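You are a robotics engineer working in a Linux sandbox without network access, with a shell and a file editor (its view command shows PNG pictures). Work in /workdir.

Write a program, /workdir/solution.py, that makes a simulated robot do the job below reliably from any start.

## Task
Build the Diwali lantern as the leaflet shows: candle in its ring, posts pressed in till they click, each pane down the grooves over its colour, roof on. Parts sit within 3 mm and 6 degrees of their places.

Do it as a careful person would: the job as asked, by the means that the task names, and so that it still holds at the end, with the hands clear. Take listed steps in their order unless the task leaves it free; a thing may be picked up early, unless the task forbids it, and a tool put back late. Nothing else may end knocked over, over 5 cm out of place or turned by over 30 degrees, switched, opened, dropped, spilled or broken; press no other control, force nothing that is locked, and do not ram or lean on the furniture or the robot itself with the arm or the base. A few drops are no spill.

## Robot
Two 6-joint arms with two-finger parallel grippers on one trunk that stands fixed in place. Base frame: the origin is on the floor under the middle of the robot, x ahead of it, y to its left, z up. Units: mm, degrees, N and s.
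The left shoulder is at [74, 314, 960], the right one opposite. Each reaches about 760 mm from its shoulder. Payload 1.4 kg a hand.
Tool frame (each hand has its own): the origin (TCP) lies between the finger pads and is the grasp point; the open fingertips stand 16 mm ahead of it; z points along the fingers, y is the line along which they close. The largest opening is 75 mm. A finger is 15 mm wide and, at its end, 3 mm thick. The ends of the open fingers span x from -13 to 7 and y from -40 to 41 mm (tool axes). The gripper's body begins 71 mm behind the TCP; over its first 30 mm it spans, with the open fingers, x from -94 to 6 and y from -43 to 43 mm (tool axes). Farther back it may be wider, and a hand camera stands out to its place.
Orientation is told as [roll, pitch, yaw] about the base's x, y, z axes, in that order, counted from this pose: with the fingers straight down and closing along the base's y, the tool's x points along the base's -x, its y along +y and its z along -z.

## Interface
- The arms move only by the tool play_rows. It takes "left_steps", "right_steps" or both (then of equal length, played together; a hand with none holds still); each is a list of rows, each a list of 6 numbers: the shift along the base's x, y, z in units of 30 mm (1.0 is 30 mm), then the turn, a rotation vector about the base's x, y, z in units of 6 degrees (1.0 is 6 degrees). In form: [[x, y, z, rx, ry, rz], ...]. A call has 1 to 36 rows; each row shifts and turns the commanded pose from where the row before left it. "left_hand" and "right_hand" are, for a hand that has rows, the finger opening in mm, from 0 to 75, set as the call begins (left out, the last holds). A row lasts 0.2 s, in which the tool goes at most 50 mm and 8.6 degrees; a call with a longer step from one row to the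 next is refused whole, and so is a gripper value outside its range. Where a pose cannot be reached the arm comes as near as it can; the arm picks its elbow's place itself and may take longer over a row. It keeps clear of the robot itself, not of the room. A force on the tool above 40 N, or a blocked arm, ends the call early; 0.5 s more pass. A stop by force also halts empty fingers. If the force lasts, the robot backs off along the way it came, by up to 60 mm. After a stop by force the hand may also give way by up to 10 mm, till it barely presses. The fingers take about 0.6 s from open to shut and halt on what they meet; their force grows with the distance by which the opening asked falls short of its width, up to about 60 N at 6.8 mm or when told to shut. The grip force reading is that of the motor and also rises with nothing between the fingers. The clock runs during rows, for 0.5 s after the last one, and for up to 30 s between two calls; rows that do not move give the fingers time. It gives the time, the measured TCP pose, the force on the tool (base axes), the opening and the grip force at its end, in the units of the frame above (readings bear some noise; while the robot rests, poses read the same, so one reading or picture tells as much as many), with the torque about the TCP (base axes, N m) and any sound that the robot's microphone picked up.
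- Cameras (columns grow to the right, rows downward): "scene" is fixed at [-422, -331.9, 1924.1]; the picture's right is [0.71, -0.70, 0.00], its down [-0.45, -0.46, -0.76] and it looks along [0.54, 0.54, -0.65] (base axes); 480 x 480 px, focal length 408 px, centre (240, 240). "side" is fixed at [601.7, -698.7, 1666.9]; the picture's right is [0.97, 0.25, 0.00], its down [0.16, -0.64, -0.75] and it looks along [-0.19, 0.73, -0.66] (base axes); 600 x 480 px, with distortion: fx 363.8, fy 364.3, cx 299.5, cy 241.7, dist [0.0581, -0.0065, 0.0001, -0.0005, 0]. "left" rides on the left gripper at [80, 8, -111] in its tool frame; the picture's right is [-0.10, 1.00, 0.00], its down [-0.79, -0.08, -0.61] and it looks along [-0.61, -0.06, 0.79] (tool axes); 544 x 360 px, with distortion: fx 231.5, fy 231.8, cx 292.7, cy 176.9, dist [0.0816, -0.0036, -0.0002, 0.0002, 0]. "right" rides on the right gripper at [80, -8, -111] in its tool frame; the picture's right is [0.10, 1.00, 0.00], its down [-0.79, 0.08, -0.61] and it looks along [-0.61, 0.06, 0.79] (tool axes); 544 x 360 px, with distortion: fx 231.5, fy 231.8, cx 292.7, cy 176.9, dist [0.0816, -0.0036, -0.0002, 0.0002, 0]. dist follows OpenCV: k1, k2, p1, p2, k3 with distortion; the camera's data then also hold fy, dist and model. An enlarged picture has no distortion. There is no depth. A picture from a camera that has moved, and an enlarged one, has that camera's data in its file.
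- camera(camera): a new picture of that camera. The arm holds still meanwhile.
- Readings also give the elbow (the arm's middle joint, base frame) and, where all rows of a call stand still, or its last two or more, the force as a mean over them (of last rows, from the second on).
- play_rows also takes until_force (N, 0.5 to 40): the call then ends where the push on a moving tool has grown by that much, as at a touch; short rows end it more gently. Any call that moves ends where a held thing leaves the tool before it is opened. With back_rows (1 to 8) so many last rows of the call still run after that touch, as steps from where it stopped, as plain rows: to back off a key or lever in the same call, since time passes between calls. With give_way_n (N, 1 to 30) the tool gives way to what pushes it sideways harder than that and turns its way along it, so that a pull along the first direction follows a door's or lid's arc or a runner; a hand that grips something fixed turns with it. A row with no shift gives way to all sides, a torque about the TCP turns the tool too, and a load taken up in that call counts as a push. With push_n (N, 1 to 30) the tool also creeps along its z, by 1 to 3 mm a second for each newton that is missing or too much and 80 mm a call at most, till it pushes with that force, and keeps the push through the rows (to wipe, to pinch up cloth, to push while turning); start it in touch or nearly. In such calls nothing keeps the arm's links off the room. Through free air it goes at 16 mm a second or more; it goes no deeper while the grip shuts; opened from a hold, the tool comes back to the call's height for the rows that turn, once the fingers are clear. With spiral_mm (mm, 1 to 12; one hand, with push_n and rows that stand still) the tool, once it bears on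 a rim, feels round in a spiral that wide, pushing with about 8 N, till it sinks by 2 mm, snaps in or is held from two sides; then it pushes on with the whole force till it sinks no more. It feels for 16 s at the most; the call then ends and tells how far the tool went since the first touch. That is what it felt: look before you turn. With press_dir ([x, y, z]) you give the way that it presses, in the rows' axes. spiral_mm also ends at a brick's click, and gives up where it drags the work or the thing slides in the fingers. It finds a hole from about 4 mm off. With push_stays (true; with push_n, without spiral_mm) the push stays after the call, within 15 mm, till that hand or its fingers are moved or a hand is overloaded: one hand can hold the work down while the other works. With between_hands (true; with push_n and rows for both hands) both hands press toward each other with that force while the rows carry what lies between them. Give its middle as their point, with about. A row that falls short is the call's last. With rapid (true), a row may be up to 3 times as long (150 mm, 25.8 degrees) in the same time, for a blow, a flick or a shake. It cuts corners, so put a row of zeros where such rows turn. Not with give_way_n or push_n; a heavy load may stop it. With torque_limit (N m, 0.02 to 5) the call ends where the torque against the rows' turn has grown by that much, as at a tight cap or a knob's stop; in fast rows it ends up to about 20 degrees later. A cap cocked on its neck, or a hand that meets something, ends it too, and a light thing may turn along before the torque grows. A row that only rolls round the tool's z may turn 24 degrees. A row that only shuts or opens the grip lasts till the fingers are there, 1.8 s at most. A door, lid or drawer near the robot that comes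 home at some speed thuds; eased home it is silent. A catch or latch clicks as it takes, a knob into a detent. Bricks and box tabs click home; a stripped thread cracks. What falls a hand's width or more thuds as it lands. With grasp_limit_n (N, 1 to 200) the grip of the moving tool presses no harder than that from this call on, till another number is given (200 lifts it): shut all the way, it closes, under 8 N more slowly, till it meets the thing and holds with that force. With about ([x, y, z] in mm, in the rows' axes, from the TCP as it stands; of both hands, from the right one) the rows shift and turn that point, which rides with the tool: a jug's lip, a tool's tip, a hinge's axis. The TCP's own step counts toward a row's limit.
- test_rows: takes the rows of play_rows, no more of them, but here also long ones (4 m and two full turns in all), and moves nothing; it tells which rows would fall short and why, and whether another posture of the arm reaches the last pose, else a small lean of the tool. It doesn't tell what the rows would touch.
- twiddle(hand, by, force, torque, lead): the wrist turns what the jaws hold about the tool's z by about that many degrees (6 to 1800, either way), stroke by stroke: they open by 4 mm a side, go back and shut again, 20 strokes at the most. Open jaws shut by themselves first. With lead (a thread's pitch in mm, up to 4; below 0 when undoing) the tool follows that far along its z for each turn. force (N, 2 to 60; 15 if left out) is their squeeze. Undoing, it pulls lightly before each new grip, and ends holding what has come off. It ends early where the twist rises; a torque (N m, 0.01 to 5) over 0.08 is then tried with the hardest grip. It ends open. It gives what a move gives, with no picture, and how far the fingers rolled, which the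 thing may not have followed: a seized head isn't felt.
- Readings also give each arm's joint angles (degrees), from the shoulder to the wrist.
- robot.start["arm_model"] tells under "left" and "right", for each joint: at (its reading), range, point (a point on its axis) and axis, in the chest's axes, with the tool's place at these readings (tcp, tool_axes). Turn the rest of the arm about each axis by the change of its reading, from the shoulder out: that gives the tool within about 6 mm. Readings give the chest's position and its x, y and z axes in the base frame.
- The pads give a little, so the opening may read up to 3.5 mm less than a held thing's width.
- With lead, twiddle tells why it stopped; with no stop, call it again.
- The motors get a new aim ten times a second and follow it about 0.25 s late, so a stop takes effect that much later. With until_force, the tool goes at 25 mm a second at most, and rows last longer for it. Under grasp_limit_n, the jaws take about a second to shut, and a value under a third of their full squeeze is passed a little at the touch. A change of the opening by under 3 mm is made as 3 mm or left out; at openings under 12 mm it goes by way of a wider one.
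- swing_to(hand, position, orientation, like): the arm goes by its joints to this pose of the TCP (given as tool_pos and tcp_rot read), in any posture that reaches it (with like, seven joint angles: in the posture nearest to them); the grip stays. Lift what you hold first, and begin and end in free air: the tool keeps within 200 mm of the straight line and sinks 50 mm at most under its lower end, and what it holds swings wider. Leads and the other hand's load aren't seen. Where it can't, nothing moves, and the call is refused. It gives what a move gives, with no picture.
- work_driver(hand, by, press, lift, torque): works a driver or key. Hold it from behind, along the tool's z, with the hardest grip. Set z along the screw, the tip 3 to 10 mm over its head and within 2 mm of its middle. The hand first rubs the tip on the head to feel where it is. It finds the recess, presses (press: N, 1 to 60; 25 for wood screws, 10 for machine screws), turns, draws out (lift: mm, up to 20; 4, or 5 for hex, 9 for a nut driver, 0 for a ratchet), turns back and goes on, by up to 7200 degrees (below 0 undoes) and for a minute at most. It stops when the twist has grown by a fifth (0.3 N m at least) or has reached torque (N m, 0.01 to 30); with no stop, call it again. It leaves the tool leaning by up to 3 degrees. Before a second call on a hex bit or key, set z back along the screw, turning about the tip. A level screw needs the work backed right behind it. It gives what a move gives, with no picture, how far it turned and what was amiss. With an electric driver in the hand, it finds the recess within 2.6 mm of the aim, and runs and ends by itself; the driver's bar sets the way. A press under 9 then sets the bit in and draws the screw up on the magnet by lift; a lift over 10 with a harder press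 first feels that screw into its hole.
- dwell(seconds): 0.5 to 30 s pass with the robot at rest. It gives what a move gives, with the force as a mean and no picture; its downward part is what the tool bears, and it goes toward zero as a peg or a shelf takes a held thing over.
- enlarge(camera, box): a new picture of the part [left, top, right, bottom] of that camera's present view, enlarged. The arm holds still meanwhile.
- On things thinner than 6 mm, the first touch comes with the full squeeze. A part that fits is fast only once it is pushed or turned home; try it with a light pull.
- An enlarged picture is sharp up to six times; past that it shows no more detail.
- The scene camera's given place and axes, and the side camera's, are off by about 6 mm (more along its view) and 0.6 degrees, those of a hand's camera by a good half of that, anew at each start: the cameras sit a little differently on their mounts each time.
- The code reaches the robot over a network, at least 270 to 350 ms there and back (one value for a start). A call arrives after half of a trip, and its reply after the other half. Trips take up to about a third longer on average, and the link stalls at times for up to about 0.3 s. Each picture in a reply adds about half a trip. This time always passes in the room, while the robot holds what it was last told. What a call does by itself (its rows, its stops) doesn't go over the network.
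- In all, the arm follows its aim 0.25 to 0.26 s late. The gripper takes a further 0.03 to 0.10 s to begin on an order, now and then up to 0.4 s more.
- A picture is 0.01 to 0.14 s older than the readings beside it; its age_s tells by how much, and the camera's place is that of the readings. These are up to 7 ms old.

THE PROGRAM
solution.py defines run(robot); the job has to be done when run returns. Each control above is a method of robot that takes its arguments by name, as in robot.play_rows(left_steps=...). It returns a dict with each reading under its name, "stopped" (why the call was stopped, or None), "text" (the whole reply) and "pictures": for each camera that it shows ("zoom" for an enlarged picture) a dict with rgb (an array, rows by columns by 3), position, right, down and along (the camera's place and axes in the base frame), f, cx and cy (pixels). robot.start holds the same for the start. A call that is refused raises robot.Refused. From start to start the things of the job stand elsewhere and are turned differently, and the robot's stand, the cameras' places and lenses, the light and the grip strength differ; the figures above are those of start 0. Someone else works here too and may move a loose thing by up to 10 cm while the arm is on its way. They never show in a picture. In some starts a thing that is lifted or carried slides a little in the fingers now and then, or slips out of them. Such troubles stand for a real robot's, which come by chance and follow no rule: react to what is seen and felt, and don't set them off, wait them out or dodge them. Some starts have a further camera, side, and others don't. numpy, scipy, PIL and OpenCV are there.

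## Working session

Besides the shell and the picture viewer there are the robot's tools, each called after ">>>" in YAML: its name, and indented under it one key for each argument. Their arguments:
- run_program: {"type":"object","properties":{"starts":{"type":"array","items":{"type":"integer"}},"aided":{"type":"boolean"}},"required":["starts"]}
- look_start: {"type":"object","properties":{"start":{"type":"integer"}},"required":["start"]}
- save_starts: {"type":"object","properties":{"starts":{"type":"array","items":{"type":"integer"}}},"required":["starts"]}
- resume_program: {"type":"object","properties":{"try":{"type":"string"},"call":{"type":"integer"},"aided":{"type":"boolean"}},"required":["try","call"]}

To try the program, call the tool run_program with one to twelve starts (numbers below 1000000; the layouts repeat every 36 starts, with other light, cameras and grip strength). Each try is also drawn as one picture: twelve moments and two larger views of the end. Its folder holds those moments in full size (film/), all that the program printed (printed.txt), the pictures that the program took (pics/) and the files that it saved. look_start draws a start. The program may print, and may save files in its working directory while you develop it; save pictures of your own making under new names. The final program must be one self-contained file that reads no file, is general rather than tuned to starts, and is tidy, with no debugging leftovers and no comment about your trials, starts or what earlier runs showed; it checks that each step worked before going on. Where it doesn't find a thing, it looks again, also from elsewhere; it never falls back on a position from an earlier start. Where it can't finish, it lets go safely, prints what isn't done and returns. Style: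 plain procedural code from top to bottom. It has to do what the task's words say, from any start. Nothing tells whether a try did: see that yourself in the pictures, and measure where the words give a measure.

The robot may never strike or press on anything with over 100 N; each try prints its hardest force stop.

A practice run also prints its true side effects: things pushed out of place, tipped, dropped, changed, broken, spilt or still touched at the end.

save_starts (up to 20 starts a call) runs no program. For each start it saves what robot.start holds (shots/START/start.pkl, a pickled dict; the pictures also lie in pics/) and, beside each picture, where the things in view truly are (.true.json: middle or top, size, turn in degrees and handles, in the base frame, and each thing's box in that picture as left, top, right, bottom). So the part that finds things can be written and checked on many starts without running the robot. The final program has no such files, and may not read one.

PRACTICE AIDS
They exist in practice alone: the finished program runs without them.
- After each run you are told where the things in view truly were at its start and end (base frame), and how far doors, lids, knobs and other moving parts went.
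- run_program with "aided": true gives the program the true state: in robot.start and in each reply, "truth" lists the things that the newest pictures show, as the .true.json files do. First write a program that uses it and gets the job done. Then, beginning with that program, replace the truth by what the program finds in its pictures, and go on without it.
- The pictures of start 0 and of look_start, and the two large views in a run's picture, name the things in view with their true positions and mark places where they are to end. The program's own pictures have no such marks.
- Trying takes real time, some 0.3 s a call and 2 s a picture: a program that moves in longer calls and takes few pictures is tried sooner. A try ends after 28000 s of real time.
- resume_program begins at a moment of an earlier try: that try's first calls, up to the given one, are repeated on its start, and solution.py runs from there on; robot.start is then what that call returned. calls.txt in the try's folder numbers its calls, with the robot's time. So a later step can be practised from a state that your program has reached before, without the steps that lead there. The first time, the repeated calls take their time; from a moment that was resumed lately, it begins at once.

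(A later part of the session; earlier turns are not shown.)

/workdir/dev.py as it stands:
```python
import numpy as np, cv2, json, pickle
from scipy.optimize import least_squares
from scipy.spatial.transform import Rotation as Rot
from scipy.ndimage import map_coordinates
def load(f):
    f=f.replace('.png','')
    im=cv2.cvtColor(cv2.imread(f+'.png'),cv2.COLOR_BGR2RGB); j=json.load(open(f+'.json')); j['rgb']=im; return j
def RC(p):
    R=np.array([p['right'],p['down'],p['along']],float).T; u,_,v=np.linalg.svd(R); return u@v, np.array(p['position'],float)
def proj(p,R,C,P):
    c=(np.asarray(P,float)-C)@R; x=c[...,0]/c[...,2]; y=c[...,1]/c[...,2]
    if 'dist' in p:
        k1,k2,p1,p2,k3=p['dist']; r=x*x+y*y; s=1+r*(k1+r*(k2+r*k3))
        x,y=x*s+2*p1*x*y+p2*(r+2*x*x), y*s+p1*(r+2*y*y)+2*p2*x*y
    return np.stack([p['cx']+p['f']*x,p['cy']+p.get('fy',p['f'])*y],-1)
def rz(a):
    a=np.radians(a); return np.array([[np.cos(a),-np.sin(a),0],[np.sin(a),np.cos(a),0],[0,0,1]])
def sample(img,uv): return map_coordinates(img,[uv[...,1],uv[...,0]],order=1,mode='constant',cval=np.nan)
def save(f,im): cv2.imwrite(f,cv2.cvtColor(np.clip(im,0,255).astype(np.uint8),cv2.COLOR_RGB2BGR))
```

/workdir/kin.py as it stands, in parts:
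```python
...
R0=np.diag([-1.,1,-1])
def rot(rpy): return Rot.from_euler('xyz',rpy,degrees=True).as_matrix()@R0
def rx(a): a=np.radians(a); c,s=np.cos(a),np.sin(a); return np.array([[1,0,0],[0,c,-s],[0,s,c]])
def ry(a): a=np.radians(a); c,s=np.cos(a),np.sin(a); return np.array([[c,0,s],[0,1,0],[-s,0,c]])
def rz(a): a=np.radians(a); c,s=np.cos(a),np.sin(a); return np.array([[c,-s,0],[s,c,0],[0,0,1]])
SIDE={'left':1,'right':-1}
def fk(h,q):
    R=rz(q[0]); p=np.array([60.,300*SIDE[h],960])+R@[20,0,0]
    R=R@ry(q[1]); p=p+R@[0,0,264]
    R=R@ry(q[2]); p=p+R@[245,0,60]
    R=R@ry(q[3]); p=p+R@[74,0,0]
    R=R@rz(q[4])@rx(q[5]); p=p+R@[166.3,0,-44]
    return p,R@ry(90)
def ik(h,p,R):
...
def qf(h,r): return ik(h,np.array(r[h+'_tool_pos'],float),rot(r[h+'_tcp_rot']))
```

```bash
cd /workdir; cat > basefit.py <<'EOF'
from dev import *
ZB=767.
RECTS=((39.55,56.39),(61.99,72.01)); HW=19.65
def patch_edges():
    P=[];N=[];K=[]
    for k in range(6):
        M=rz(60*k)
        for a,b in RECTS:
            for t in np.linspace(-.85,.85,12):
                P+= [M@[a,t*HW,0],M@[b,t*HW,0]]; N+=[M@[-1,0,0],M@[1,0,0]]; K+=[k,k]
            for t in np.linspace(.2,.8,5):
                P+= [M@[a+(b-a)*t,HW,0],M@[a+(b-a)*t,-HW,0]]; N+=[M@[0,1,0],M@[0,-1,0]]; K+=[k,k]
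    return np.array(P),np.array(N),np.array(K)
EP,EN,EK=patch_edges()
def topdown(p,R,C,z,x0,x1,y0,y1,s):
    X,Y=np.meshgrid(np.arange(x0,x1,s),np.arange(y0,y1,s),indexing='ij'); P=np.dstack([X,Y,X*0+z])
    c=(P-C)@R; ok=(c[...,2]>20)&(np.hypot(c[...,0],c[...,1])<1.6*c[...,2])
    uv=proj(p,R,C,P).astype(np.float32); uv[~ok]=-10
    H,W=p['rgb'].shape[:2]; ok&=(uv[...,0]>=0)&(uv[...,0]<W-1)&(uv[...,1]>=0)&(uv[...,1]<H-1)
    return cv2.remap(p['rgb'],uv[...,0],uv[...,1],cv2.INTER_LINEAR).astype(np.float32),ok
def coarse(p,R,C):
    im,ok=topdown(p,R,C,ZB,120,760,-400,400,2.)
    mx=im.max(2); ch=mx-im.min(2); ref=np.percentile(p['rgb'].max(2),85)
    col=(np.clip((ch/(mx+5)-.3)/.1,0,1)*np.clip((mx/ref-.4)/.1,0,1)*ok).astype(np.float32)
    dark=(np.clip((.55-mx/ref)/.1,0,1)*(1-col)*np.clip((.45-ch/(mx+5))/.1,0,1)*ok).astype(np.float32)
    X,Y=np.meshgrid(np.arange(-88,89,2.),np.arange(-88,89,2.),indexing='ij'); best=(-1,)
    for yaw in range(0,60,4):
        a=(np.degrees(np.arctan2(Y,X))-yaw+30)%60-30; r=np.hypot(X,Y); u=r*np.cos(np.radians(a)); v=abs(r*np.sin(np.radians(a)))
        tc=((v<HW)&(((u>39.5)&(u<56.4))|((u>62)&(u<72)))).astype(np.float32); td=((u<73.5)&(tc==0)).astype(np.float32)
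        a=cv2.filter2D(col,-1,tc/tc.sum()-td/td.sum(),borderType=0); b=cv2.filter2D(dark,-1,td/td.sum()-tc/tc.sum(),borderType=0)
        sc=np.minimum(a,b); i=np.unravel_index(sc.argmax(),sc.shape)
        if sc[i]>best[0]: best=(sc[i],120+2*i[0],-400+2*i[1],yaw)
    return best
def refine(p,R,C,rngs=(5,4,3,2,1.5,1.5),sig=(5,20)):
    im=p['rgb'].astype(float); I=im.max(2); Ch=I-im.min(2); R0,C0=R,C
    for rng in rngs:
        s=np.linspace(-rng-1,rng+1,int(2*(rng+1)/.125)+1); uv=proj(p,R,C,EP[:,None]+s[None,:,None]*EN[:,None])
        v=np.nan_to_num(sample(I,uv)); c=np.nan_to_num(sample(Ch,uv)); k=8
        g=(v[:,:-2*k]-v[:,2*k:])*(c[:,:-2*k]>.3*v[:,:-2*k])*(v[:,2*k:]<.62*v[:,:-2*k])*(v[:,2*k:]>3)
        gs=cv2.blur(g,(7,1)); j=gs.argmax(1); idx=np.arange(len(j)); ok=gs[idx,j]>25
        w=v[idx[:,None],j[:,None]+np.arange(2*k+1)]
        t=s[j]+(np.clip((w-w[:,-1:])/(w[:,:1]-w[:,-1:]+1e-6),0,1).sum(1)-.5)*.125
        q=proj(p,R,C,EP+t[:,None]*EN); d=proj(p,R,C,EP+np.cross(EN,[0,0,1]))-proj(p,R,C,EP); n=np.c_[-d[:,1],d[:,0]]; n/=np.linalg.norm(n,axis=1)[:,None]
        px=p['f']/np.linalg.norm(EP-C,axis=1)
        def res(y):
            R1=Rot.from_rotvec(y[:3],degrees=True).as_matrix()@R
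            return np.r_[(((proj(p,R1,C+y[3:],EP)-q)*n).sum(1)/px)[ok]/(rng*.1),Rot.from_matrix(R1@R0.T).as_rotvec(degrees=True)/sig[0],(C+y[3:]-C0)/sig[1]]
        r=least_squares(res,np.zeros(6),loss='soft_l1' if rng>2.5 else 'cauchy'); R=Rot.from_rotvec(r.x[:3],degrees=True).as_matrix()@R; C=C+r.x[3:]
    e=abs(r.fun[:-6])*rng*.1
    return R,C,(e<.3).sum(),np.median(e) if len(e) else 9
def find(p):
    R,C=RC(p); sc,x,y,yaw=coarse(p,R,C); M=rz(yaw)
    R1,C1,n,e=refine(p,M.T@R,M.T@(C-[x,y,ZB]))
    return sc,x,y,yaw,R1,C1,n,e
EOF
cat > t5.py <<'EOF'
from basefit import *
import kin
np.set_printoptions(suppress=True,linewidth=200,precision=2)
L=pickle.load(open(f'runs/005_start0/log.pkl','rb'))
for l in L:
    if 'pic' not in l: continue
    p=l['pic']; sc,x,y,yaw,R,C,n,e=find(p); Rr,Cr=RC(p); M=rz(18)
    print(l['tag'],'%.2f'%sc,x,y,yaw,n,'%.3f'%e,Rot.from_matrix(M@R@Rr.T).as_rotvec(degrees=True), (M@C+[423,85,767]-Cr))
EOF
time python3 t5.py
```

```text
still 0.53 420 92 16 222 0.100 [-1.12 -1.24  2.16] [-3.35 -6.91 -4.35]
j0 0.55 420 94 16 221 0.097 [-0.96 -1.44  2.05] [-4.29 -9.12 -4.22]
j0 0.55 420 92 16 225 0.104 [-1.03 -1.36  2.29] [-3.5  -6.99 -4.55]
j0 0.53 422 92 16 223 0.086 [-1.01 -1.29  2.27] [-3.83 -6.88 -4.59]
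j0 0.54 422 94 16 227 0.088 [-0.93 -1.35  2.06] [-4.52 -8.51 -4.32]
j1 0.64 422 92 16 272 0.089 [-0.9  -1.46  2.1 ] [-4.1  -8.26 -4.11]
j1 0.60 422 92 16 247 0.077 [-0.96 -1.38  2.13] [-4.31 -7.82 -4.58]
j1 0.50 422 94 16 210 0.095 [-0.97 -1.25  2.1 ] [-4.37 -8.33 -4.48]
j1 0.54 420 94 16 226 0.110 [-1.03 -1.42  2.1 ] [-4.28 -8.08 -4.34]
j2 0.74 420 92 16 305 0.085 [-0.92 -1.45  2.17] [-3.82 -7.98 -4.65]
j2 0.54 420 94 16 229 0.095 [-0.99 -1.43  2.12] [-4.31 -8.15 -4.63]
j2 0.41 422 94 16 180 0.105 [-0.98 -1.07  2.05] [-3.8  -8.03 -3.92]
j2 0.54 420 94 16 227 0.096 [-1.03 -1.24  2.08] [-3.77 -7.98 -4.02]
j3 0.70 420 92 16 286 0.094 [-0.81 -1.52  2.28] [-4.06 -8.31 -5.09]
j3 0.54 420 94 16 233 0.086 [-0.9  -1.45  2.14] [-4.4  -8.41 -4.31]
j3 0.46 422 92 16 199 0.104 [-1.09 -1.22  2.13] [-3.77 -7.24 -3.83]
j3 0.53 422 92 16 230 0.096 [-0.97 -1.41  2.13] [-4.33 -7.96 -4.43]
j4 0.55 420 94 16 229 0.094 [-1.04 -1.45  2.1 ] [-4.17 -8.62 -4.8 ]
j4 0.56 420 92 16 233 0.101 [-0.89 -1.46  2.21] [-4.12 -7.88 -4.57]
j4 0.56 420 92 16 232 0.094 [-0.85 -1.24  2.21] [-3.52 -7.27 -4.04]
j4 0.54 422 92 16 239 0.093 [-0.96 -1.31  2.11] [-3.92 -8.19 -4.32]
j5 0.56 422 92 16 231 0.100 [-0.95 -1.38  2.32] [-4.52 -8.07 -4.64]
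j5 0.56 420 92 16 232 0.095 [-0.95 -1.36  2.15] [-3.77 -7.87 -4.6 ]
j5 0.54 420 92 16 233 0.099 [-0.97 -1.41  2.1 ] [-3.9  -8.02 -4.28]
j5 0.54 420 92 16 227 0.106 [-1.01 -1.33  2.15] [-3.8  -7.81 -4.44]
real	0m6.657s
user	0m6.136s
sys	0m0.270s
```

```bash
cd /workdir; cat > lay.py <<'EOF'
import json,glob,numpy as np
def layout(s):
    T={}
    for f in glob.glob(f'shots/{s}/pics/*.true.json'):
        for t in json.load(open(f))['things']: T[(t['name'],tuple(t['centre']))]=t
    T=[T[k] for k in sorted(T,key=lambda k:k[1])]
    g=lambda n:[t for t in T if n in t['name']]
    return dict(base=g('base')[0],roof=g('roof')[0],candle=g('candle')[0],posts=g('post'),panes=g('pane'))
EOF
cat > t6.py <<'EOF'
from kin import *
from lay import layout
def ok(h,p,psi,th):
    q=ik(h,np.array(p,float),rz(psi)@ry(-th)@R0)
    return q is not None and q[2]>-62 and abs(q[3])<84 and abs(q[4])<80 and abs(q[5])<112
TH=list(range(0,61,5))
def ths(h,pts,psi): return {t for t in TH if all(ok(h,p,psi,t) for p in pts)}
def f(S): return '%2d-%2d'%(min(S),max(S)) if S else '  -  '
for s in range(36):
    L=layout(s); b=np.array(L['base']['centre'][:2]); yaw=L['base']['yaw']%60
    pk=[ths('right',[[*t['centre'][:2],z] for z in(848,885)],0) for t in L['panes']]
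    pf=[ths('right',[[*t['centre'][:2],z] for z in(848,885)],90) for t in L['panes']]
    E=[];F=[]
    for k in range(6):
        a=yaw+60*k; c=b+58.9*np.array([np.cos(np.radians(a)),np.sin(np.radians(a))]); pts=[[*c,z] for z in(985,895)]
        E.append(ths('right',pts,a)|ths('right',pts,a+180)); F.append(ths('right',pts,a+90)|ths('right',pts,a-90))
    print('%2d'%s,'d%3d'%np.hypot(*(b-[60,-300])),'pickE',f(pk[0]),f(pk[5]),'pickF',sum(len(x)>0 for x in pf),'| E',*map(f,E),'| F',*map(f,F))
EOF
python3 t6.py
```

```text
 0 d529 pickE  0-60 30-60 pickF 5 | E 45-60 45-60   -   20-60 20-60   -   | F   -     -   30-60 25-60 25-60 30-60
 1 d623 pickE  0-60 30-60 pickF 5 | E   -     -     -   35-60 55-60   -   | F   -     -   45-60   -   50-60 55-60
 2 d488 pickE  0-60 10-60 pickF 6 | E 35-60 35-60 30-60 10-60 25-60 40-60 | F   -   30-60 15-60   -   15-60 30-60
 3 d495 pickE  0-60  5-60 pickF 6 | E 35-60 40-60 30-60 10-60 30-60 40-60 | F   -   30-60 15-60   -   20-60 35-60
 4 d530 pickE  0-60 25-60 pickF 5 | E 45-60 45-60   -   20-60 20-60   -   | F 60-60   -   30-60 25-60 30-60 30-60
 5 d488 pickE  0-60 35-60 pickF 4 | E 35-60 40-60 20-60 10-60 35-60 35-60 | F   -   30-60 15-60   -   15-60 35-60
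 6 d437 pickE  0-60 20-60 pickF 5 | E 20-60 40-55  5-60  5-60   -   20-60 | F 40-60 15-60  5-60  0-60 10-60 30-60
 7 d439 pickE  0-60 30-60 pickF 4 | E 20-60 20-60   -    5-60  5-60   -   | F 35-60 35-60 15-60  5-60  5-60 15-60
 8 d581 pickE  0-60 35-60 pickF 4 | E 55-60 60-60   -   30-60 40-60   -   | F   -     -   40-60   -   40-60 45-60
 9 d510 pickE  0-60 20-60 pickF 5 | E 35-60 45-60 35-60 15-60 35-60 45-60 | F   -   35-60 20-60   -   20-60 35-60
10 d536 pickE  0-60 40-60 pickF 4 | E 45-60 45-60   -   25-60 20-60   -   | F 55-60   -   35-60 25-60 45-60 30-60
11 d537 pickE  0-60 25-60 pickF 5 | E 45-60 50-60 60-60 20-60 35-60 60-60 | F   -   45-60 25-60   -   25-60 40-60
12 d556 pickE  0-60 25-60 pickF 5 | E 45-60   -   35-60 25-60   -   55-60 | F   -   40-60 30-60   -   30-60 60-60
13 d462 pickE  0-60 30-60 pickF 4 | E 25-60 30-60   -   10-60 10-60 40-60 | F   -   30-60 15-60  0-60 10-60 20-60
14 d493 pickE  0-60 25-60 pickF 5 | E 35-60 40-60 25-60 10-60 30-60 40-60 | F   -   30-60 15-60   -   15-60 30-60
15 d474 pickE  0-60 30-60 pickF 4 | E 30-60 30-60   -   10-60 15-60 40-60 | F   -   35-60 15-60 15-60 15-60 20-60
16 d368 pickE  0-60 10-60 pickF 6 | E 10-60 10-60  0-30  0-60  0-60  0-60 | F 15-60 10-60  5-60  0-60  0-60  5-60
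17 d569 pickE  0-60 25-60 pickF 5 | E 50-60 60-60   -   25-60 50-60   -   | F   -   55-60 35-60   -   35-60 50-60
18 d552 pickE  0-60 40-60 pickF 4 | E 45-60 50-60   -   20-60 30-60   -   | F   -   60-60 30-60 55-60 30-60 40-60
19 d386 pickE  0-60 10-60 pickF 6 | E 15-60 15-60  0-60  0-60  0-60  0-20 | F 15-60 20-60  5-60  0-60  0-60  5-60
20 d467 pickE  0-60 35-60 pickF 4 | E 30-60 30-60 20-60 10-60 20-60 30-60 | F   -   25-60 15-60   -   15-60 25-60
21 d433 pickE  0-60  5-60 pickF 6 | E 20-60 20-60   -    5-60  5-60 25-60 | F   -   25-60 10-60  0-60  5-60 15-60
22 d595 pickE  0-60 40-60 pickF 4 | E 55-60 60-60   -   30-60 45-60   -   | F   -     -   40-60   -   40-60 45-60
23 d501 pickE  0-60 25-60 pickF 5 | E 35-60 40-60 50-60 15-60 25-60 45-60 | F   -   35-60 20-60   -   20-60 30-60
24 d455 pickE  0-60 10-60 pickF 6 | E 25-60 25-60 15-60  5-60 20-60 25-60 | F   -   20-60 10-60  0- 0 10-60 25-60
25 d632 pickE  0-60 40-60 pickF 4 | E   -     -     -   40-60   -     -   | F   -     -   50-60   -   50-60   -  
26 d541 pickE  0-60 25-60 pickF 5 | E 45-60 45-60   -   20-60 25-60   -   | F   -     -   30-60 35-60 25-60 35-60
27 d335 pickE  0-60  0-60 pickF 6 | E  5-60  5-60  0-40  0-60  0-60  0-60 | F  0-60  5-60  0-60  0-60  0-60  0-60
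28 d519 pickE  0-60 25-60 pickF 5 | E 40-60 40-60   -   20-60 15-60   -   | F 55-60   -   30-60 20-60 30-60 25-60
29 d430 pickE  0-60  5-60 pickF 6 | E 20-60 20-60 20-60 10-60  5-60 10-60 | F 20-60   -   15-60  5-60  0-40 10-60
30 d475 pickE  0-60 30-60 pickF 4 | E 30-60 30-60 30-60 10-60 20-60 35-60 | F   -   30-60 15-60   -   15-60 25-60
31 d448 pickE  0-60 20-60 pickF 5 | E 25-60 25-60 20-60  5-60 10-60 25-60 | F   -   20-60 10-60  0-30 10-60 20-60
32 d417 pickE  0-60 10-60 pickF 6 | E 20-60 20-60   -    5-60  5-60 20-60 | F 40-60 20-60 10-60  0-60  5-60 10-60
33 d370 pickE  0-60 10-60 pickF 6 | E 10-60  0-60  0-60  0-60  0-50 10-60 | F 40-40  5-60  0-60  0-60  5-60 10-60
34 d586 pickE  0-60 20-60 pickF 6 | E 55-60   -     -   30-60 55-60   -   | F   -   60-60 40-60   -   40-60 50-60
35 d507 pickE  0-60 40-60 pickF 4 | E 40-60 40-60   -   15-60 15-60   -   | F   -   55-60 25-60 20-60 20-60 25-60
```

```bash
cd /workdir; cat > lib1.py <<'EOF'
import pickle,time
LOG=[]; CMD={}
def play(robot,h,poses,tag='',**kw):
    for i in range(0,len(poses),36):
        p,R=CMD[h]; rows=[]
        for p1,R1 in poses[i:i+36]:
            rows.append(list((p1-p)/30)+list(Rot.from_matrix(R1@R.T).as_rotvec(degrees=True)/6)); p,R=p1,R1
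        CMD[h]=(p,R)
        r=robot.play_rows(**{h+'_steps':rows},**kw)
        LOG.append(dict(tag=tag,h=h,cmd=CMD[h],r={k:v for k,v in r.items() if k not in('pictures',)}))
    return r
def line(h,p,R,step=35):
    p0,Ra=CMD[h]; p=np.array(p,float); w=Rot.from_matrix(R@Ra.T).as_rotvec(degrees=True)
    n=int(max(1,np.ceil(np.linalg.norm(p-p0)/step),np.ceil(np.linalg.norm(w)/7)))
    return [(p0+(p-p0)*k/n,Rot.from_rotvec(w*k/n,degrees=True).as_matrix()@Ra) for k in range(1,n+1)]
def jline(h,p,R):
    q0=ik(h,*CMD[h]); q1=ik(h,np.array(p,float),R); n=int(max(1,np.ceil(np.abs(q1-q0).sum()/8),np.ceil(np.linalg.norm(p-CMD[h][0])/30)))
    return [fk(h,q0+(q1-q0)*k/n) for k in range(1,n+1)]
def feas(h,p,R):
    q=ik(h,np.array(p,float),R)
    return q is not None and q[2]>-62 and abs(q[3])<84 and abs(q[4])<80 and abs(q[5])<112
def camof(h,p,R):
    s=SIDE[h]; return p+R@[80,8*s,-111], R@np.array([[-.1*s,1,0],[-.79,-.08*s,-.61],[-.61,-.06*s,.79]]).T
def zoom(robot,h,P,rad,tag=''):
    r=LOG[-1]['r']; C,Rc=camof(h,np.array(r[h+'_tool_pos']),rot(r[h+'_tcp_rot'])); c=(np.array(P)-C)@Rc
    x=c[:2]/c[2]; x=x*(1+.08*x@x); u,v=x*231.5+[285,178]; half=min(170,max(30,rad*231.5/c[2]))
    u=np.clip(u,half*1.5,544-half*1.5); v=np.clip(v,half,360-half)
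    z=robot.enlarge(camera=h,box=[int(u-half*1.5),int(v-half),int(u+half*1.5),int(v+half)])
    LOG.append(dict(tag=tag,h=h,cmd=CMD[h],r=r,pic=z['pictures']['zoom'],truth=z.get('truth')))
    return z
def begin(robot):
    for h in SIDE: CMD[h]=(np.array(robot.start[h+'_tool_pos'],float),rot(robot.start[h+'_tcp_rot']))
    LOG.append(dict(tag='start',r={k:v for k,v in robot.start.items() if k!='pictures'}))
def things(r,n): return sorted([t for t in r['truth'] if n in t['name']],key=lambda t:t['centre'])
EOF
cat kin.py lib1.py > solution.py; cat >> solution.py <<'EOF'
def run(robot):
    begin(robot); b=np.array(things(robot.start,'base')[0]['centre']); rng=np.random.default_rng(1)
    for h in SIDE:
        o='left' if h=='right' else 'right'
        play(robot,o,jline(o,np.array([280,480*SIDE[o],990.]),rz(30*SIDE[o])@R0))
        n=0; t=0
        while n<22 and t<200000:
            t+=1
            R=rz(rng.uniform(-100,100))@ry(-rng.uniform(-5,42))@rx(rng.normal()*6)@R0
            p=np.array([rng.uniform(230,b[0]+90),rng.uniform(-350,350),rng.uniform(935,1060)])
            if p[1]*SIDE[h]<-170: continue
            C,Rc=camof(h,p,R); c=(b-C)@Rc
            if c[2]<0 or not(abs(c[0]/c[2])<.6 and -.55<c[1]/c[2]<-.25 and c[2]<420 and C[2]>950 and C[0]>190): continue
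            if not feas(h,p,R): continue
            path=jline(h,p,R)
            if min(x[0][2] for x in path)<925: continue
            n+=1; play(robot,h,path+[path[-1]]*2); zoom(robot,h,b,85,'cal')
    pickle.dump(LOG,open('log.pkl','wb'))
EOF
```

```text
(no output)
```

>>> run_program:
  starts: [0,6,19,26]
  aided: true

```text
start 0: the program ran to its end; ended at 233 s after 91 calls; force stops 0; side effects: none; picture: runs/006_start0/film.png
truly, at the start (base frame, mm): lantern base middle [423.0, 85.0, 764.0], turned -102.0 degrees; battery candle middle [369.0, 431.0, 784.0], turned 135.0 degrees; pink lantern pane middle [346.0, -86.0, 807.0], turned -90.0 degrees; yellow lantern pane middle [446.0, -86.0, 807.0], turned -90.0 degrees; green lantern pane middle [496.0, -86.0, 807.0], turned -90.0 degrees; pink lantern pane middle [546.0, -86.0, 807.0], turned -90.0 degrees; yellow lantern pane middle [596.0, -86.0, 807.0], turned -90.0 degrees; green lantern pane middle [396.0, -86.0, 807.0], turned -90.0 degrees; lantern roof middle [478.0, -256.0, 790.0], turned -103.0 degrees; lantern post middle [401.0, 249.0, 818.0], turned -90.0 degrees; lantern post middle [471.0, 249.0, 818.0], turned -90.0 degrees; lantern post middle [541.0, 249.0, 818.0], turned -90.0 degrees; lantern post middle [401.0, 309.0, 818.0], turned -90.0 degrees; lantern post middle [471.0, 309.0, 818.0], turned -90.0 degrees; lantern post middle [541.0, 309.0, 818.0], turned -90.0 degrees; teacloth middle [495.0, 583.0, 768.0], its own corners [[462.0, 568.0, 745.0], [531.0, 512.0, 746.0], [575.0, 652.0, 746.0], [405.0, 635.0, 746.0]], 29% lying open
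truly, at the end (base frame, mm): lantern base middle [423.0, 85.0, 764.0], turned -102.0 degrees; battery candle middle [369.0, 431.0, 784.0], turned 135.0 degrees; pink lantern pane middle [346.0, -86.0, 807.0], turned -90.0 degrees; yellow lantern pane middle [446.0, -86.0, 807.0], turned -90.0 degrees; green lantern pane middle [496.0, -86.0, 807.0], turned -90.0 degrees; pink lantern pane middle [546.0, -86.0, 807.0], turned -90.0 degrees; yellow lantern pane middle [596.0, -86.0, 807.0], turned -90.0 degrees; green lantern pane middle [396.0, -86.0, 807.0], turned -90.0 degrees; lantern roof middle [478.0, -256.0, 790.0], turned -103.0 degrees; lantern post middle [401.0, 249.0, 818.0], turned -90.0 degrees; lantern post middle [471.0, 249.0, 818.0], turned -90.0 degrees; lantern post middle [541.0, 249.0, 818.0], turned -90.0 degrees; lantern post middle [401.0, 309.0, 818.0], turned -90.0 degrees; lantern post middle [471.0, 309.0, 818.0], turned -90.0 degrees; lantern post middle [541.0, 309.0, 818.0], turned -90.0 degrees; cream parts board middle [471.0, 79.0, 759.0], turned -90.0 degrees

start 6: the program ran to its end; ended at 244 s after 91 calls; force stops 0; side effects: none; picture: runs/006_start6/film.png
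truly, at the start (base frame, mm): lantern base middle [428.0, -64.0, 764.0], turned -63.0 degrees; battery candle middle [369.0, 251.0, 784.0], turned 81.0 degrees; pink lantern pane middle [346.0, -236.0, 807.0], turned -90.0 degrees; yellow lantern pane middle [446.0, -236.0, 807.0], turned -90.0 degrees; green lantern pane middle [496.0, -236.0, 807.0], turned -90.0 degrees; pink lantern pane middle [546.0, -236.0, 807.0], turned -90.0 degrees; yellow lantern pane middle [596.0, -236.0, 807.0], turned -90.0 degrees; green lantern pane middle [396.0, -236.0, 807.0], turned -90.0 degrees; lantern roof middle [479.0, -376.0, 790.0], turned -66.0 degrees; lantern post middle [401.0, 99.0, 818.0], turned -90.0 degrees; lantern post middle [471.0, 99.0, 818.0], turned -90.0 degrees; lantern post middle [541.0, 99.0, 818.0], turned -90.0 degrees; lantern post middle [401.0, 159.0, 818.0], turned -90.0 degrees; lantern post middle [471.0, 159.0, 818.0], turned -90.0 degrees; lantern post middle [541.0, 159.0, 818.0], turned -90.0 degrees; teacloth middle [495.0, 433.0, 768.0], its own corners [[462.0, 418.0, 745.0], [531.0, 362.0, 746.0], [575.0, 502.0, 746.0], [405.0, 485.0, 746.0]], 29% lying open
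truly, at the end (base frame, mm): lantern base middle [428.0, -64.0, 764.0], turned -63.0 degrees; battery candle middle [369.0, 251.0, 784.0], turned 81.0 degrees; pink lantern pane middle [346.0, -236.0, 807.0], turned -90.0 degrees; yellow lantern pane middle [446.0, -236.0, 807.0], turned -90.0 degrees; green lantern pane middle [496.0, -236.0, 807.0], turned -90.0 degrees; pink lantern pane middle [546.0, -236.0, 807.0], turned -90.0 degrees; yellow lantern pane middle [596.0, -236.0, 807.0], turned -90.0 degrees; green lantern pane middle [396.0, -236.0, 807.0], turned -90.0 degrees; lantern roof middle [479.0, -376.0, 790.0], turned -66.0 degrees; lantern post middle [401.0, 99.0, 818.0], turned -90.0 degrees; lantern post middle [471.0, 99.0, 818.0], turned -90.0 degrees; lantern post middle [541.0, 99.0, 818.0], turned -90.0 degrees; lantern post middle [401.0, 159.0, 818.0], turned -90.0 degrees; lantern post middle [471.0, 159.0, 818.0], turned -90.0 degrees; lantern post middle [541.0, 159.0, 818.0], turned -90.0 degrees; teacloth middle [495.0, 433.0, 768.0], its own corners [[462.0, 418.0, 745.0], [531.0, 362.0, 746.0], [575.0, 502.0, 746.0], [405.0, 485.0, 746.0]], 29% lying open

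start 19: the program ran to its end; ended at 238 s after 91 calls; force stops 0; side effects: none; picture: runs/006_start19/film.png
truly, at the start (base frame, mm): lantern base middle [322.0, -16.0, 764.0], turned 11.0 degrees; battery candle middle [351.0, 310.0, 784.0], turned -26.0 degrees; pink lantern pane middle [296.0, -186.0, 807.0], turned -90.0 degrees; yellow lantern pane middle [396.0, -186.0, 807.0], turned -90.0 degrees; green lantern pane middle [446.0, -186.0, 807.0], turned -90.0 degrees; pink lantern pane middle [496.0, -186.0, 807.0], turned -90.0 degrees; yellow lantern pane middle [546.0, -186.0, 807.0], turned -90.0 degrees; green lantern pane middle [346.0, -186.0, 807.0], turned -90.0 degrees; lantern roof middle [434.0, -346.0, 790.0], turned 164.0 degrees; lantern post middle [351.0, 149.0, 818.0], turned -90.0 degrees; lantern post middle [421.0, 149.0, 818.0], turned -90.0 degrees; lantern post middle [491.0, 149.0, 818.0], turned -90.0 degrees; lantern post middle [351.0, 209.0, 818.0], turned -90.0 degrees; lantern post middle [421.0, 209.0, 818.0], turned -90.0 degrees; lantern post middle [491.0, 209.0, 818.0], turned -90.0 degrees; teacloth middle [445.0, 483.0, 768.0], its own corners [[412.0, 468.0, 745.0], [481.0, 412.0, 746.0], [525.0, 552.0, 746.0], [355.0, 535.0, 746.0]], 29% lying open
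truly, at the end (base frame, mm): lantern base middle [322.0, -16.0, 764.0], turned 11.0 degrees; battery candle middle [351.0, 310.0, 784.0], turned -26.0 degrees; pink lantern pane middle [296.0, -186.0, 807.0], turned -90.0 degrees; yellow lantern pane middle [396.0, -186.0, 807.0], turned -90.0 degrees; green lantern pane middle [446.0, -186.0, 807.0], turned -90.0 degrees; pink lantern pane middle [496.0, -186.0, 807.0], turned -90.0 degrees; yellow lantern pane middle [546.0, -186.0, 807.0], turned -90.0 degrees; green lantern pane middle [346.0, -186.0, 807.0], turned -90.0 degrees; lantern roof middle [434.0, -346.0, 790.0], turned 164.0 degrees; lantern post middle [351.0, 149.0, 818.0], turned -90.0 degrees; lantern post middle [421.0, 149.0, 818.0], turned -90.0 degrees; lantern post middle [491.0, 149.0, 818.0], turned -90.0 degrees; lantern post middle [351.0, 209.0, 818.0], turned -90.0 degrees; lantern post middle [421.0, 209.0, 818.0], turned -90.0 degrees; lantern post middle [491.0, 209.0, 818.0], turned -90.0 degrees; teacloth middle [445.0, 483.0, 768.0], its own corners [[412.0, 468.0, 745.0], [481.0, 412.0, 746.0], [525.0, 552.0, 746.0], [355.0, 535.0, 746.0]], 29% lying open

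start 26: the program ran to its end; ended at 259 s after 92 calls; force stops 0; side effects: none; picture: runs/006_start26/film.png
truly, at the start (base frame, mm): lantern base middle [520.0, -14.0, 764.0], turned -172.0 degrees; battery candle middle [398.0, 326.0, 784.0], turned 80.0 degrees; pink lantern pane middle [346.0, -186.0, 807.0], turned -90.0 degrees; yellow lantern pane middle [446.0, -186.0, 807.0], turned -90.0 degrees; green lantern pane middle [496.0, -186.0, 807.0], turned -90.0 degrees; pink lantern pane middle [546.0, -186.0, 807.0], turned -90.0 degrees; yellow lantern pane middle [596.0, -186.0, 807.0], turned -90.0 degrees; green lantern pane middle [396.0, -186.0, 807.0], turned -90.0 degrees; lantern roof middle [468.0, -364.0, 790.0], turned -18.0 degrees; lantern post middle [401.0, 149.0, 818.0], turned -90.0 degrees; lantern post middle [471.0, 149.0, 818.0], turned -90.0 degrees; lantern post middle [541.0, 149.0, 818.0], turned -90.0 degrees; lantern post middle [401.0, 209.0, 818.0], turned -90.0 degrees; lantern post middle [471.0, 209.0, 818.0], turned -90.0 degrees; lantern post middle [541.0, 209.0, 818.0], turned -90.0 degrees; teacloth middle [495.0, 483.0, 768.0], its own corners [[462.0, 468.0, 745.0], [531.0, 412.0, 746.0], [575.0, 552.0, 746.0], [405.0, 535.0, 746.0]], 29% lying open
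truly, at the end (base frame, mm): lantern base middle [520.0, -14.0, 764.0], turned -172.0 degrees; battery candle middle [398.0, 326.0, 784.0], turned 80.0 degrees; pink lantern pane middle [346.0, -186.0, 807.0], turned -90.0 degrees; yellow lantern pane middle [446.0, -186.0, 807.0], turned -90.0 degrees; green lantern pane middle [496.0, -186.0, 807.0], turned -90.0 degrees; pink lantern pane middle [546.0, -186.0, 807.0], turned -90.0 degrees; yellow lantern pane middle [596.0, -186.0, 807.0], turned -90.0 degrees; green lantern pane middle [396.0, -186.0, 807.0], turned -90.0 degrees; lantern roof middle [468.0, -364.0, 790.0], turned -18.0 degrees; lantern post middle [401.0, 149.0, 818.0], turned -90.0 degrees; lantern post middle [471.0, 149.0, 818.0], turned -90.0 degrees; lantern post middle [541.0, 149.0, 818.0], turned -90.0 degrees; lantern post middle [401.0, 209.0, 818.0], turned -90.0 degrees; lantern post middle [471.0, 209.0, 818.0], turned -90.0 degrees; lantern post middle [541.0, 209.0, 818.0], turned -90.0 degrees; cream parts board middle [471.0, -21.0, 759.0], turned -90.0 degrees
```

```bash
cd /workdir; cat > t7.py <<'EOF'
from basefit import *
import kin
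out={}
for s in [0,6,19,26]:
    L=pickle.load(open(f'runs/006_start{s}/log.pkl','rb')); b=[t for t in L[0]['r']['truth'] if 'base' in t['name']][0]; D=[]
    prev=None
    for l in L[1:]:
        if 'pic' not in l: continue
        p=l['pic']; sc,x,y,yaw,R,C,n,e=find(p); Rr,Cr=RC(p)
        y0=b['yaw']+60*round((yaw-b['yaw'])/60); M=rz(y0)
        if n<120 or e>.12: print('bad',s,sc,n,e); continue
        D.append(dict(h=l['h'],q=kin.qf(l['h'],l['r']),qc=kin.ik(l['h'],*l['cmd']),R=M@R,C=M@C+[*b['centre'][:2],767],Rr=Rr,Cr=Cr,n=n,e=e,b=np.array([*b['centre'][:2],767])))
    out[s]=D
pickle.dump(out,open('v/cal.pkl','wb'))
EOF
python3 t7.py; cat > t8.py <<'EOF'
import pickle,numpy as np
from kin import *
from scipy.optimize import least_squares
np.set_printoptions(suppress=True,linewidth=200,precision=2)
out=pickle.load(open('v/cal.pkl','rb'))
def frames(h,q):
    R=rz(q[0]); p=np.array([60.,300*SIDE[h],960]); J=[(p,R[:,2])]; p=p+R@[20,0,0]; J.append((p,R[:,1]))
    R=R@ry(q[1]); p=p+R@[0,0,264]; J.append((p,R[:,1]))
    R=R@ry(q[2]); p=p+R@[245,0,60]; J.append((p,R[:,1]))
    R=R@ry(q[3]); p=p+R@[74,0,0]; J.append((p,R[:,2]))
    R=R@rz(q[4]); J.append((p,R[:,0])); R=R@rx(q[5]); return J,p,R
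def torque(h,q):
    J,p,R=frames(h,q)
    ms=[(1.5,(J[1][0]+J[2][0])/2,2),(1.,(J[2][0]+J[3][0])/2,3),(.45,J[4][0],4),(.4,p+R@[30,0,0],5),(.7,p+R@[90,0,-8],6)]
    return np.array([sum(m*9.81e-3*np.cross(c-J[j][0],[0,0,-1])@J[j][1] for m,c,k in ms if j<k) for j in range(6)])
for s,DD in out.items():
  for h in SIDE:
    D=[d for d in DD if d['h']==h]
    for d in D:
        p,R=fk(h,d['q']); d['m']=(R.T@(d['Cr']-p),R.T@d['Rr']); d['t']=torque(h,d['q'])
    mp=np.mean([d['m'][0] for d in D],0); mR=Rot.from_matrix([d['m'][1] for d in D]).mean().as_matrix()
    def res(x,mode,raw=False):
        o=[]
        for d in D:
            q=d['q']+x[:6]
            if mode>=1: q=q+x[16:22]*d['t']
            if mode>=2: q=q+x[22:28]*np.sign(d['qc']-d['q'])
            p,R=fk(h,q); C=p+R@(mp+x[6:9]); Rc=R@Rot.from_rotvec(x[9:12],degrees=True).as_matrix()@mR
            M=rz(x[15]); Ct=M@(d['C']-d['b'])+d['b']+x[12:15]; Rt=M@d['R']
            # error at the TCP
            E=Rt@Rc.T
            o.append(np.r_[Ct+E@(p-C)-p,Rot.from_matrix(E).as_rotvec(degrees=True)*3])
        if raw: return np.array(o)
        return np.r_[np.ravel(o),x[:6]/8,x[6:9]/6,x[9:12]/.6,x[12:14]/.5,x[14]/10,x[15]/.4,x[16:]/2]
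    print(s,h,len(D),'raw',res(np.zeros(28),0,1).mean(0)/[1,1,1,3,3,3],res(np.zeros(28),0,1).std(0)/[1,1,1,3,3,3])
    for mode in range(3):
        r=least_squares(res,np.zeros(28),args=(mode,),loss='soft_l1'); x=r.x
        if mode: print('   ',res(x,mode,1).std(0)/[1,1,1,3,3,3],'dq',x[:6],'m',x[6:9],x[9:12],'b',x[12:16],'k',x[16:22],x[22:] if mode==2 else '')
        else: print('   ',res(x,mode,1).std(0)/[1,1,1,3,3,3])
print(mp,mR.round(4).tolist())
EOF
python3 t8.py
```

```text
bad 0 0.51645595 96 0.4040819022773894
bad 0 0.4393732 381 0.13369743676877086
bad 0 0.43018872 63 0.30309029211574323
bad 0 0.50035477 106 0.3422843734053735
bad 0 0.51350456 90 0.41942771790109623
bad 0 0.49495265 381 0.126465829672541
bad 0 0.4610128 47 0.6352183616776158
bad 0 0.5417043 373 0.13179873612626647
bad 0 0.45145738 61 0.34155769195550484
bad 0 0.41227457 63 0.2086735759953407
bad 0 0.55055374 388 0.1310612357623676
bad 0 0.5133329 88 0.5186414340066516
0 left 22 raw [ 1.45 -5.29 -3.85 -0.62 -1.47  2.19] [3.34 2.45 1.84 0.43 0.48 0.21]
    [1.36 1.19 1.39 0.15 0.08 0.16]
    [1.41 1.17 0.94 0.15 0.11 0.16] dq [-0.41 -1.74  4.09 -1.18  0.43 -2.77] m [-3.56 -3.16  1.05] [-0.19 -0.16  0.04] b [ 0.13 -0.11  8.09  0.11] k [-0.    0.05 -0.61  0.5   0.14  0.15] 
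    [1.39 0.92 0.98 0.15 0.14 0.11] dq [-0.41 -1.66  4.44 -1.17  0.42 -2.83] m [-3.57 -3.15 -0.4 ] [-0.2  -0.22  0.04] b [ 0.14 -0.12  9.26  0.16] k [ 0.    0.05 -0.68  0.45 -0.16  0.02] [-0.13 -0.04 -0.01  0.01 -0.16 -0.03]
0 right 10 raw [  4.05  -5.59 -14.92  -3.27   0.35  -1.6 ] [3.56 3.54 1.74 0.38 0.68 0.24]
    [1.46 3.27 1.81 0.24 0.08 0.1 ]
    [1.54 3.39 1.2  0.34 0.18 0.09] dq [-0.74  4.35 -2.06  2.43 -2.23  0.2 ] m [6.08 2.63 6.85] [-0.05 -0.   -0.05] b [-0.42 -0.67 -0.46  0.28] k [-0.   -0.19 -0.07  0.1   0.3  -0.  ] 
    [1.23 1.49 1.1  0.24 0.23 0.26] dq [-0.3   3.99 -1.88  2.56 -2.2   0.63] m [2.68 3.14 5.36] [ 0.02 -0.88 -0.06] b [-0.28 -0.31  2.    0.02] k [ 0.   -0.13 -0.05  0.62 -0.48  0.  ] [-0.42 -0.19  0.03  0.19 -0.68  0.23]
6 left 22 raw [ 3.03 -2.43 -6.43  1.9  -1.4   1.76] [2.02 1.75 0.81 0.34 0.72 0.32]
    [1.32 1.73 0.68 0.09 0.09 0.14]
    [1.3  1.7  0.67 0.09 0.13 0.13] dq [-0.83  0.19 -0.97  0.33  2.82 -1.57] m [ 1.39 -0.39  8.46] [-0.38 -0.13  0.  ] b [-1.05  2.14 -0.79 -0.18] k [-0.   -0.    0.09  0.21 -1.02  0.02] 
    [1.02 1.35 0.55 0.1  0.12 0.11] dq [-0.94  0.19 -2.02  0.1   2.89 -1.6 ] m [ 2.14 -0.03  7.88] [-0.29 -0.12 -0.01] b [-0.97  2.04 -1.6  -0.22] k [ 0.    0.02  0.28  0.17 -0.84 -0.14] [-0.16 -0.1  -0.09  0.    0.05 -0.05]
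6 right 22 raw [ 3.    8.42 -7.81  0.35 -0.27  1.41] [2.73 4.47 1.75 0.32 0.36 0.16]
    [1.69 1.51 0.84 0.16 0.11 0.13]
    [1.69 1.47 0.84 0.16 0.11 0.13] dq [ 0.2  -0.26 -0.75  0.62  0.34 -1.22] m [-3.49  2.85 11.19] [-0.2  -0.35 -0.06] b [-2.36 -0.44  2.54  0.06] k [ 0.    0.01  0.06  0.23 -0.13  0.11] 
    [1.52 1.27 0.85 0.16 0.14 0.1 ] dq [ 0.2  -0.05 -0.84  0.94  0.38 -1.22] m [-4.06  2.6   9.81] [-0.14 -0.32 -0.05] b [-1.85 -0.43  5.04  0.05] k [ 0.   -0.    0.02  0.06 -0.24  0.04] [-0.15 -0.02 -0.04 -0.11 -0.04 -0.02]
19 left 22 raw [-5.92 -7.4  -1.54 -0.78 -3.76  1.17] [1.42 2.66 1.42 0.57 0.35 0.17]
    [0.94 1.64 1.76 0.14 0.08 0.19]
    [1.02 1.8  0.81 0.12 0.17 0.18] dq [-2.06 -2.91  4.93 -3.09  1.42 -1.53] m [ 2.77 -1.84 -3.06] [-0.64 -0.09  0.04] b [ 0.31 -0.21  9.87 -1.26] k [-0.    0.13 -0.69  0.82  0.39  0.2 ] 
    [0.88 1.58 0.74 0.12 0.18 0.14] dq [-2.15 -2.55  5.2  -3.03  1.39 -1.52] m [ 2.69 -1.87 -5.06] [-0.7  -0.12  0.04] b [ 0.42 -0.3  11.78 -1.33] k [ 0.    0.11 -0.78  0.79  0.47  0.2 ] [-0.14 -0.05 -0.08 -0.07 -0.04 -0.01]
19 right 22 raw [-4.16  3.87 -3.33  0.69 -0.8  -0.6 ] [1.63 1.85 1.13 0.19 0.23 0.24]
    [1.37 1.38 1.34 0.19 0.09 0.19]
    [1.35 1.35 0.86 0.16 0.12 0.18] dq [ 0.42 -1.58  2.03 -0.26 -0.01  0.71] m [1.2  2.23 1.18] [-0.17 -0.17 -0.04] b [ 0.01 -0.09  7.    0.44] k [-0.    0.1  -0.39  0.7  -0.04  0.07] 
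    [1.19 1.01 0.87 0.16 0.12 0.11] dq [ 0.51 -1.44  1.42  0.02 -0.01  0.78] m [1.36 1.94 0.15] [-0.08 -0.28 -0.04] b [0.11 0.01 8.63 0.45] k [-0.    0.1  -0.33  0.63 -0.06  0.05] [-0.18 -0.03 -0.03 -0.06 -0.11  0.01]
26 left 22 raw [  5.01 -11.48  -4.14  -2.02  -1.78   2.08] [3.45 3.16 2.8  0.6  0.35 0.22]
    [1.55 1.41 1.74 0.13 0.1  0.14]
    [1.54 1.32 1.01 0.15 0.11 0.14] dq [-0.31 -2.39  3.67 -1.55 -0.24 -1.98] m [-7.4  -0.67  5.33] [-0.2  -0.16 -0.01] b [-0.06  0.11 14.38 -0.63] k [-0.    0.09 -0.64  0.94  0.19  0.16] 
    [1.36 1.28 0.93 0.16 0.11 0.11] dq [-0.31 -2.1   3.85 -1.74 -0.27 -1.96] m [-7.13 -0.72  4.46] [-0.17 -0.16 -0.  ] b [-0.04  0.1  13.82 -0.67] k [-0.    0.07 -0.65  0.84 -0.07  0.17] [-0.12  0.05  0.01 -0.02 -0.1  -0.03]
26 right 22 raw [  4.9   -2.36 -13.13  -1.17   0.82   0.92] [2.47 4.98 1.33 0.68 0.28 0.16]
    [1.5  1.96 0.97 0.16 0.09 0.15]
    [1.26 1.72 0.91 0.17 0.1  0.14] dq [ 0.3  -0.65 -1.29  2.6   0.09 -1.04] m [ 1.02 -2.01  7.94] [ 0.49 -0.21  0.04] b [-9.13 -0.44 11.01  0.06] k [-0.    0.04  0.04  0.48 -0.53  0.29] 
    [0.97 1.41 0.95 0.17 0.11 0.12] dq [ 0.34 -0.55 -0.82  2.66  0.12 -0.96] m [ 1.25 -1.95  7.05] [ 0.54 -0.29  0.04] b [-9.58 -0.41 11.77  0.01] k [ 0.    0.04 -0.05  0.47 -0.55  0.15] [-0.13 -0.04 -0.05 -0.11 -0.08 -0.01]
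[  80.48   -8.3  -110.92] [[0.0981, -0.7868, -0.6094], [0.9952, 0.0779, 0.0597], [0.0005, -0.6123, 0.7906]]
```

```bash
cd /workdir; cat >> lib1.py <<'EOF'
DQ={'left':np.zeros(6),'right':np.zeros(6)}
def now(h): 
    r=[l for l in LOG if 'r' in l][-1]['r']; return fk(h,qf(h,r)+DQ[h])
def goto(robot,h,p,R,fix=2,j=False,step=35,dz=0,**kw):
    qt=ik(h,np.array(p,float)+[0,0,dz],R)
    if qt is None: print('unreachable',h,p); return
    qt=qt-DQ[h]; P=fk(h,qt); path=jline(h,*P) if j else line(h,*P,step)
    r=play(robot,h,path,**kw)
    for i in range(fix):
        e=qt-qf(h,r); r=play(robot,h,line(h,*fk(h,ik(h,*CMD[h])+e)))
    if r['stopped'] or 'reach' in r['text']: print(h,p,r['stopped'],[x for x in r['text'].split('\n') if 'reach' in x])
    return r
def grip(robot,h,w,**kw):
    r=play(robot,h,[CMD[h]]*4,**{h+'_hand':w},**kw); return r
def snap(robot,h):
    z=robot.camera(camera=h); LOG.append(dict(tag='wide',h=h,cmd=CMD.get(h),r=LOG[-1]['r'],pic=z['pictures'][h],truth=z.get('truth'))); return z
def ori(psi,th): return rz(psi)@ry(-th)@R0
EOF
cat kin.py lib1.py > solution.py; cat >> solution.py <<'EOF'
def run(robot):
  try:
    begin(robot)
    DQ['left']=np.array([-0.83,0.19,-0.97,0.33,2.82,-1.57]); DQ['right']=np.array([0.2,-0.26,-0.75,0.62,0.34,-1.22])
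    L,Rt='left','right'
    goto(robot,L,[330,300,980],ori(0,10),0,True)
    goto(robot,Rt,[346,-236,900],ori(0,20),1,True)
    zoom(robot,Rt,[346,-236,820],70); zoom(robot,Rt,[346,-215,861],15); zoom(robot,Rt,[346,-215,765],20)
    goto(robot,Rt,[346,-236,846],ori(0,20),2,step=12)
    snap(robot,Rt)
    r=grip(robot,Rt,0,grasp_limit_n=25); print(r['right_grip_width'],r['right_grasp_force'])
    snap(robot,Rt)
    goto(robot,Rt,[346,-236,890],ori(0,20),0,step=8); snap(robot,Rt); zoom(robot,Rt,[346,-236,830],60); zoom(robot,Rt,[346,-215,797],15)
    goto(robot,Rt,[346,-236,846],ori(0,20),2,step=8); snap(robot,Rt)
    grip(robot,Rt,75)
    goto(robot,Rt,[346,-236,920],ori(0,20),0,step=12)
    goto(robot,Rt,[479,-376,880],ori(-10,20),1)
    zoom(robot,Rt,[479,-376,810],30)
    goto(robot,Rt,[479,-376,816],ori(-10,20),2,step=12)
    r=grip(robot,Rt,0,grasp_limit_n=200); print(r['right_grip_width'],r['right_grasp_force'])
    snap(robot,Rt)
    goto(robot,Rt,[440,-376,980],ori(-10,20),0,step=20); snap(robot,Rt)
    goto(robot,Rt,[440,-170,1030],ori(50,85),0,True); snap(robot,Rt)
    goto(robot,L,[440,60,1080],ori(-70,45),0,True); snap(robot,L)
    zoom(robot,L,[480,-120,1030],100); zoom(robot,L,[480,-120,960],40)
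    goto(robot,Rt,[440,-170,1030],ori(20,75),0,True); zoom(robot,L,[460,-170,1020],110);  zoom(robot,L,[330,-190,970],50)
    goto(robot,Rt,[440,-170,1030],ori(0,20),0,True); zoom(robot,L,[440,-170,1000],100);  zoom(robot,L,[330,-170,1100],60)
    goto(robot,Rt,[479,-376,900],ori(-10,20),0,True)
    goto(robot,Rt,[479,-376,817],ori(-10,20),1,step=12); grip(robot,Rt,75)
    goto(robot,Rt,[400,-376,980],ori(-10,20),0)
    goto(robot,L,[401,99,960],ori(-30,20),0,True,left_hand=45)
    goto(robot,L,[401,99,900],ori(-30,20),1)
    zoom(robot,L,[401,99,879],15); zoom(robot,L,[471,99,879],15); zoom(robot,L,[401,99,820],60)
    goto(robot,L,[401,99,850],ori(-30,20),2,step=12); snap(robot,L)
    r=grip(robot,L,0); print(r['left_grip_width'],r['left_grasp_force']); snap(robot,L)
    goto(robot,L,[401,99,900],ori(-30,20),0,step=8); snap(robot,L)
    goto(robot,L,[401,0,930],ori(-30,20),0);  zoom(robot,L,[401,0,890],65);  zoom(robot,L,[401,0,840],15)
    goto(robot,L,[401,0,1000],ori(-30,20),0)
    goto(robot,Rt,[440,-50,960],ori(60,50),0,True); snap(robot,Rt); zoom(robot,Rt,[401,0,950],70); zoom(robot,Rt,[401,0,912],20)
  finally:
    pickle.dump(LOG,open('log.pkl','wb'))
EOF
```

```text
(no output)
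```

>>> run_program:
  starts: [6]
  aided: true

```text
start 6: the program ran to its end; ended at 106 s after 71 calls; force stops 1, the hardest at 56 N; side effects: kandil pane pink on the floor; kandil post is still touched; picture: runs/007_start6/film.png
truly, at the start (base frame, mm): lantern base middle [428.0, -64.0, 764.0], turned -63.0 degrees; battery candle middle [369.0, 251.0, 784.0], turned 81.0 degrees; pink lantern pane middle [346.0, -236.0, 807.0], turned -90.0 degrees; yellow lantern pane middle [446.0, -236.0, 807.0], turned -90.0 degrees; green lantern pane middle [496.0, -236.0, 807.0], turned -90.0 degrees; pink lantern pane middle [546.0, -236.0, 807.0], turned -90.0 degrees; yellow lantern pane middle [596.0, -236.0, 807.0], turned -90.0 degrees; green lantern pane middle [396.0, -236.0, 807.0], turned -90.0 degrees; lantern roof middle [479.0, -376.0, 790.0], turned -66.0 degrees; lantern post middle [401.0, 99.0, 818.0], turned -90.0 degrees; lantern post middle [471.0, 99.0, 818.0], turned -90.0 degrees; lantern post middle [541.0, 99.0, 818.0], turned -90.0 degrees; lantern post middle [401.0, 159.0, 818.0], turned -90.0 degrees; lantern post middle [471.0, 159.0, 818.0], turned -90.0 degrees; lantern post middle [541.0, 159.0, 818.0], turned -90.0 degrees; teacloth middle [495.0, 433.0, 768.0], its own corners [[462.0, 418.0, 745.0], [531.0, 362.0, 746.0], [575.0, 502.0, 746.0], [405.0, 485.0, 746.0]], 29% lying open
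truly, at the end (base frame, mm): lantern base middle [428.0, -64.0, 764.0], turned -63.0 degrees; battery candle middle [369.0, 251.0, 784.0], turned 81.0 degrees; pink lantern pane middle [-42.0, -656.0, 1.0], turned -164.0 degrees; yellow lantern pane middle [446.0, -236.0, 807.0], turned -90.0 degrees; green lantern pane middle [499.0, -240.0, 809.0], turned -90.0 degrees; pink lantern pane middle [546.0, -236.0, 807.0], turned -90.0 degrees; yellow lantern pane middle [596.0, -236.0, 807.0], turned -90.0 degrees; green lantern pane middle [396.0, -236.0, 807.0], turned -90.0 degrees; lantern roof middle [513.0, -355.0, 833.0], turned -42.0 degrees; lantern post middle [388.0, 26.0, 968.0], turned -89.0 degrees; lantern post middle [471.0, 99.0, 818.0], turned -90.0 degrees; lantern post middle [541.0, 99.0, 818.0], turned -90.0 degrees; lantern post middle [401.0, 159.0, 818.0], turned -90.0 degrees; lantern post middle [471.0, 159.0, 818.0], turned -90.0 degrees; lantern post middle [541.0, 159.0, 818.0], turned -90.0 degrees; cream parts board middle [471.0, -71.0, 759.0], turned -90.0 degrees
56.2 20.7
21.0 53.8
19.2 54.4
```

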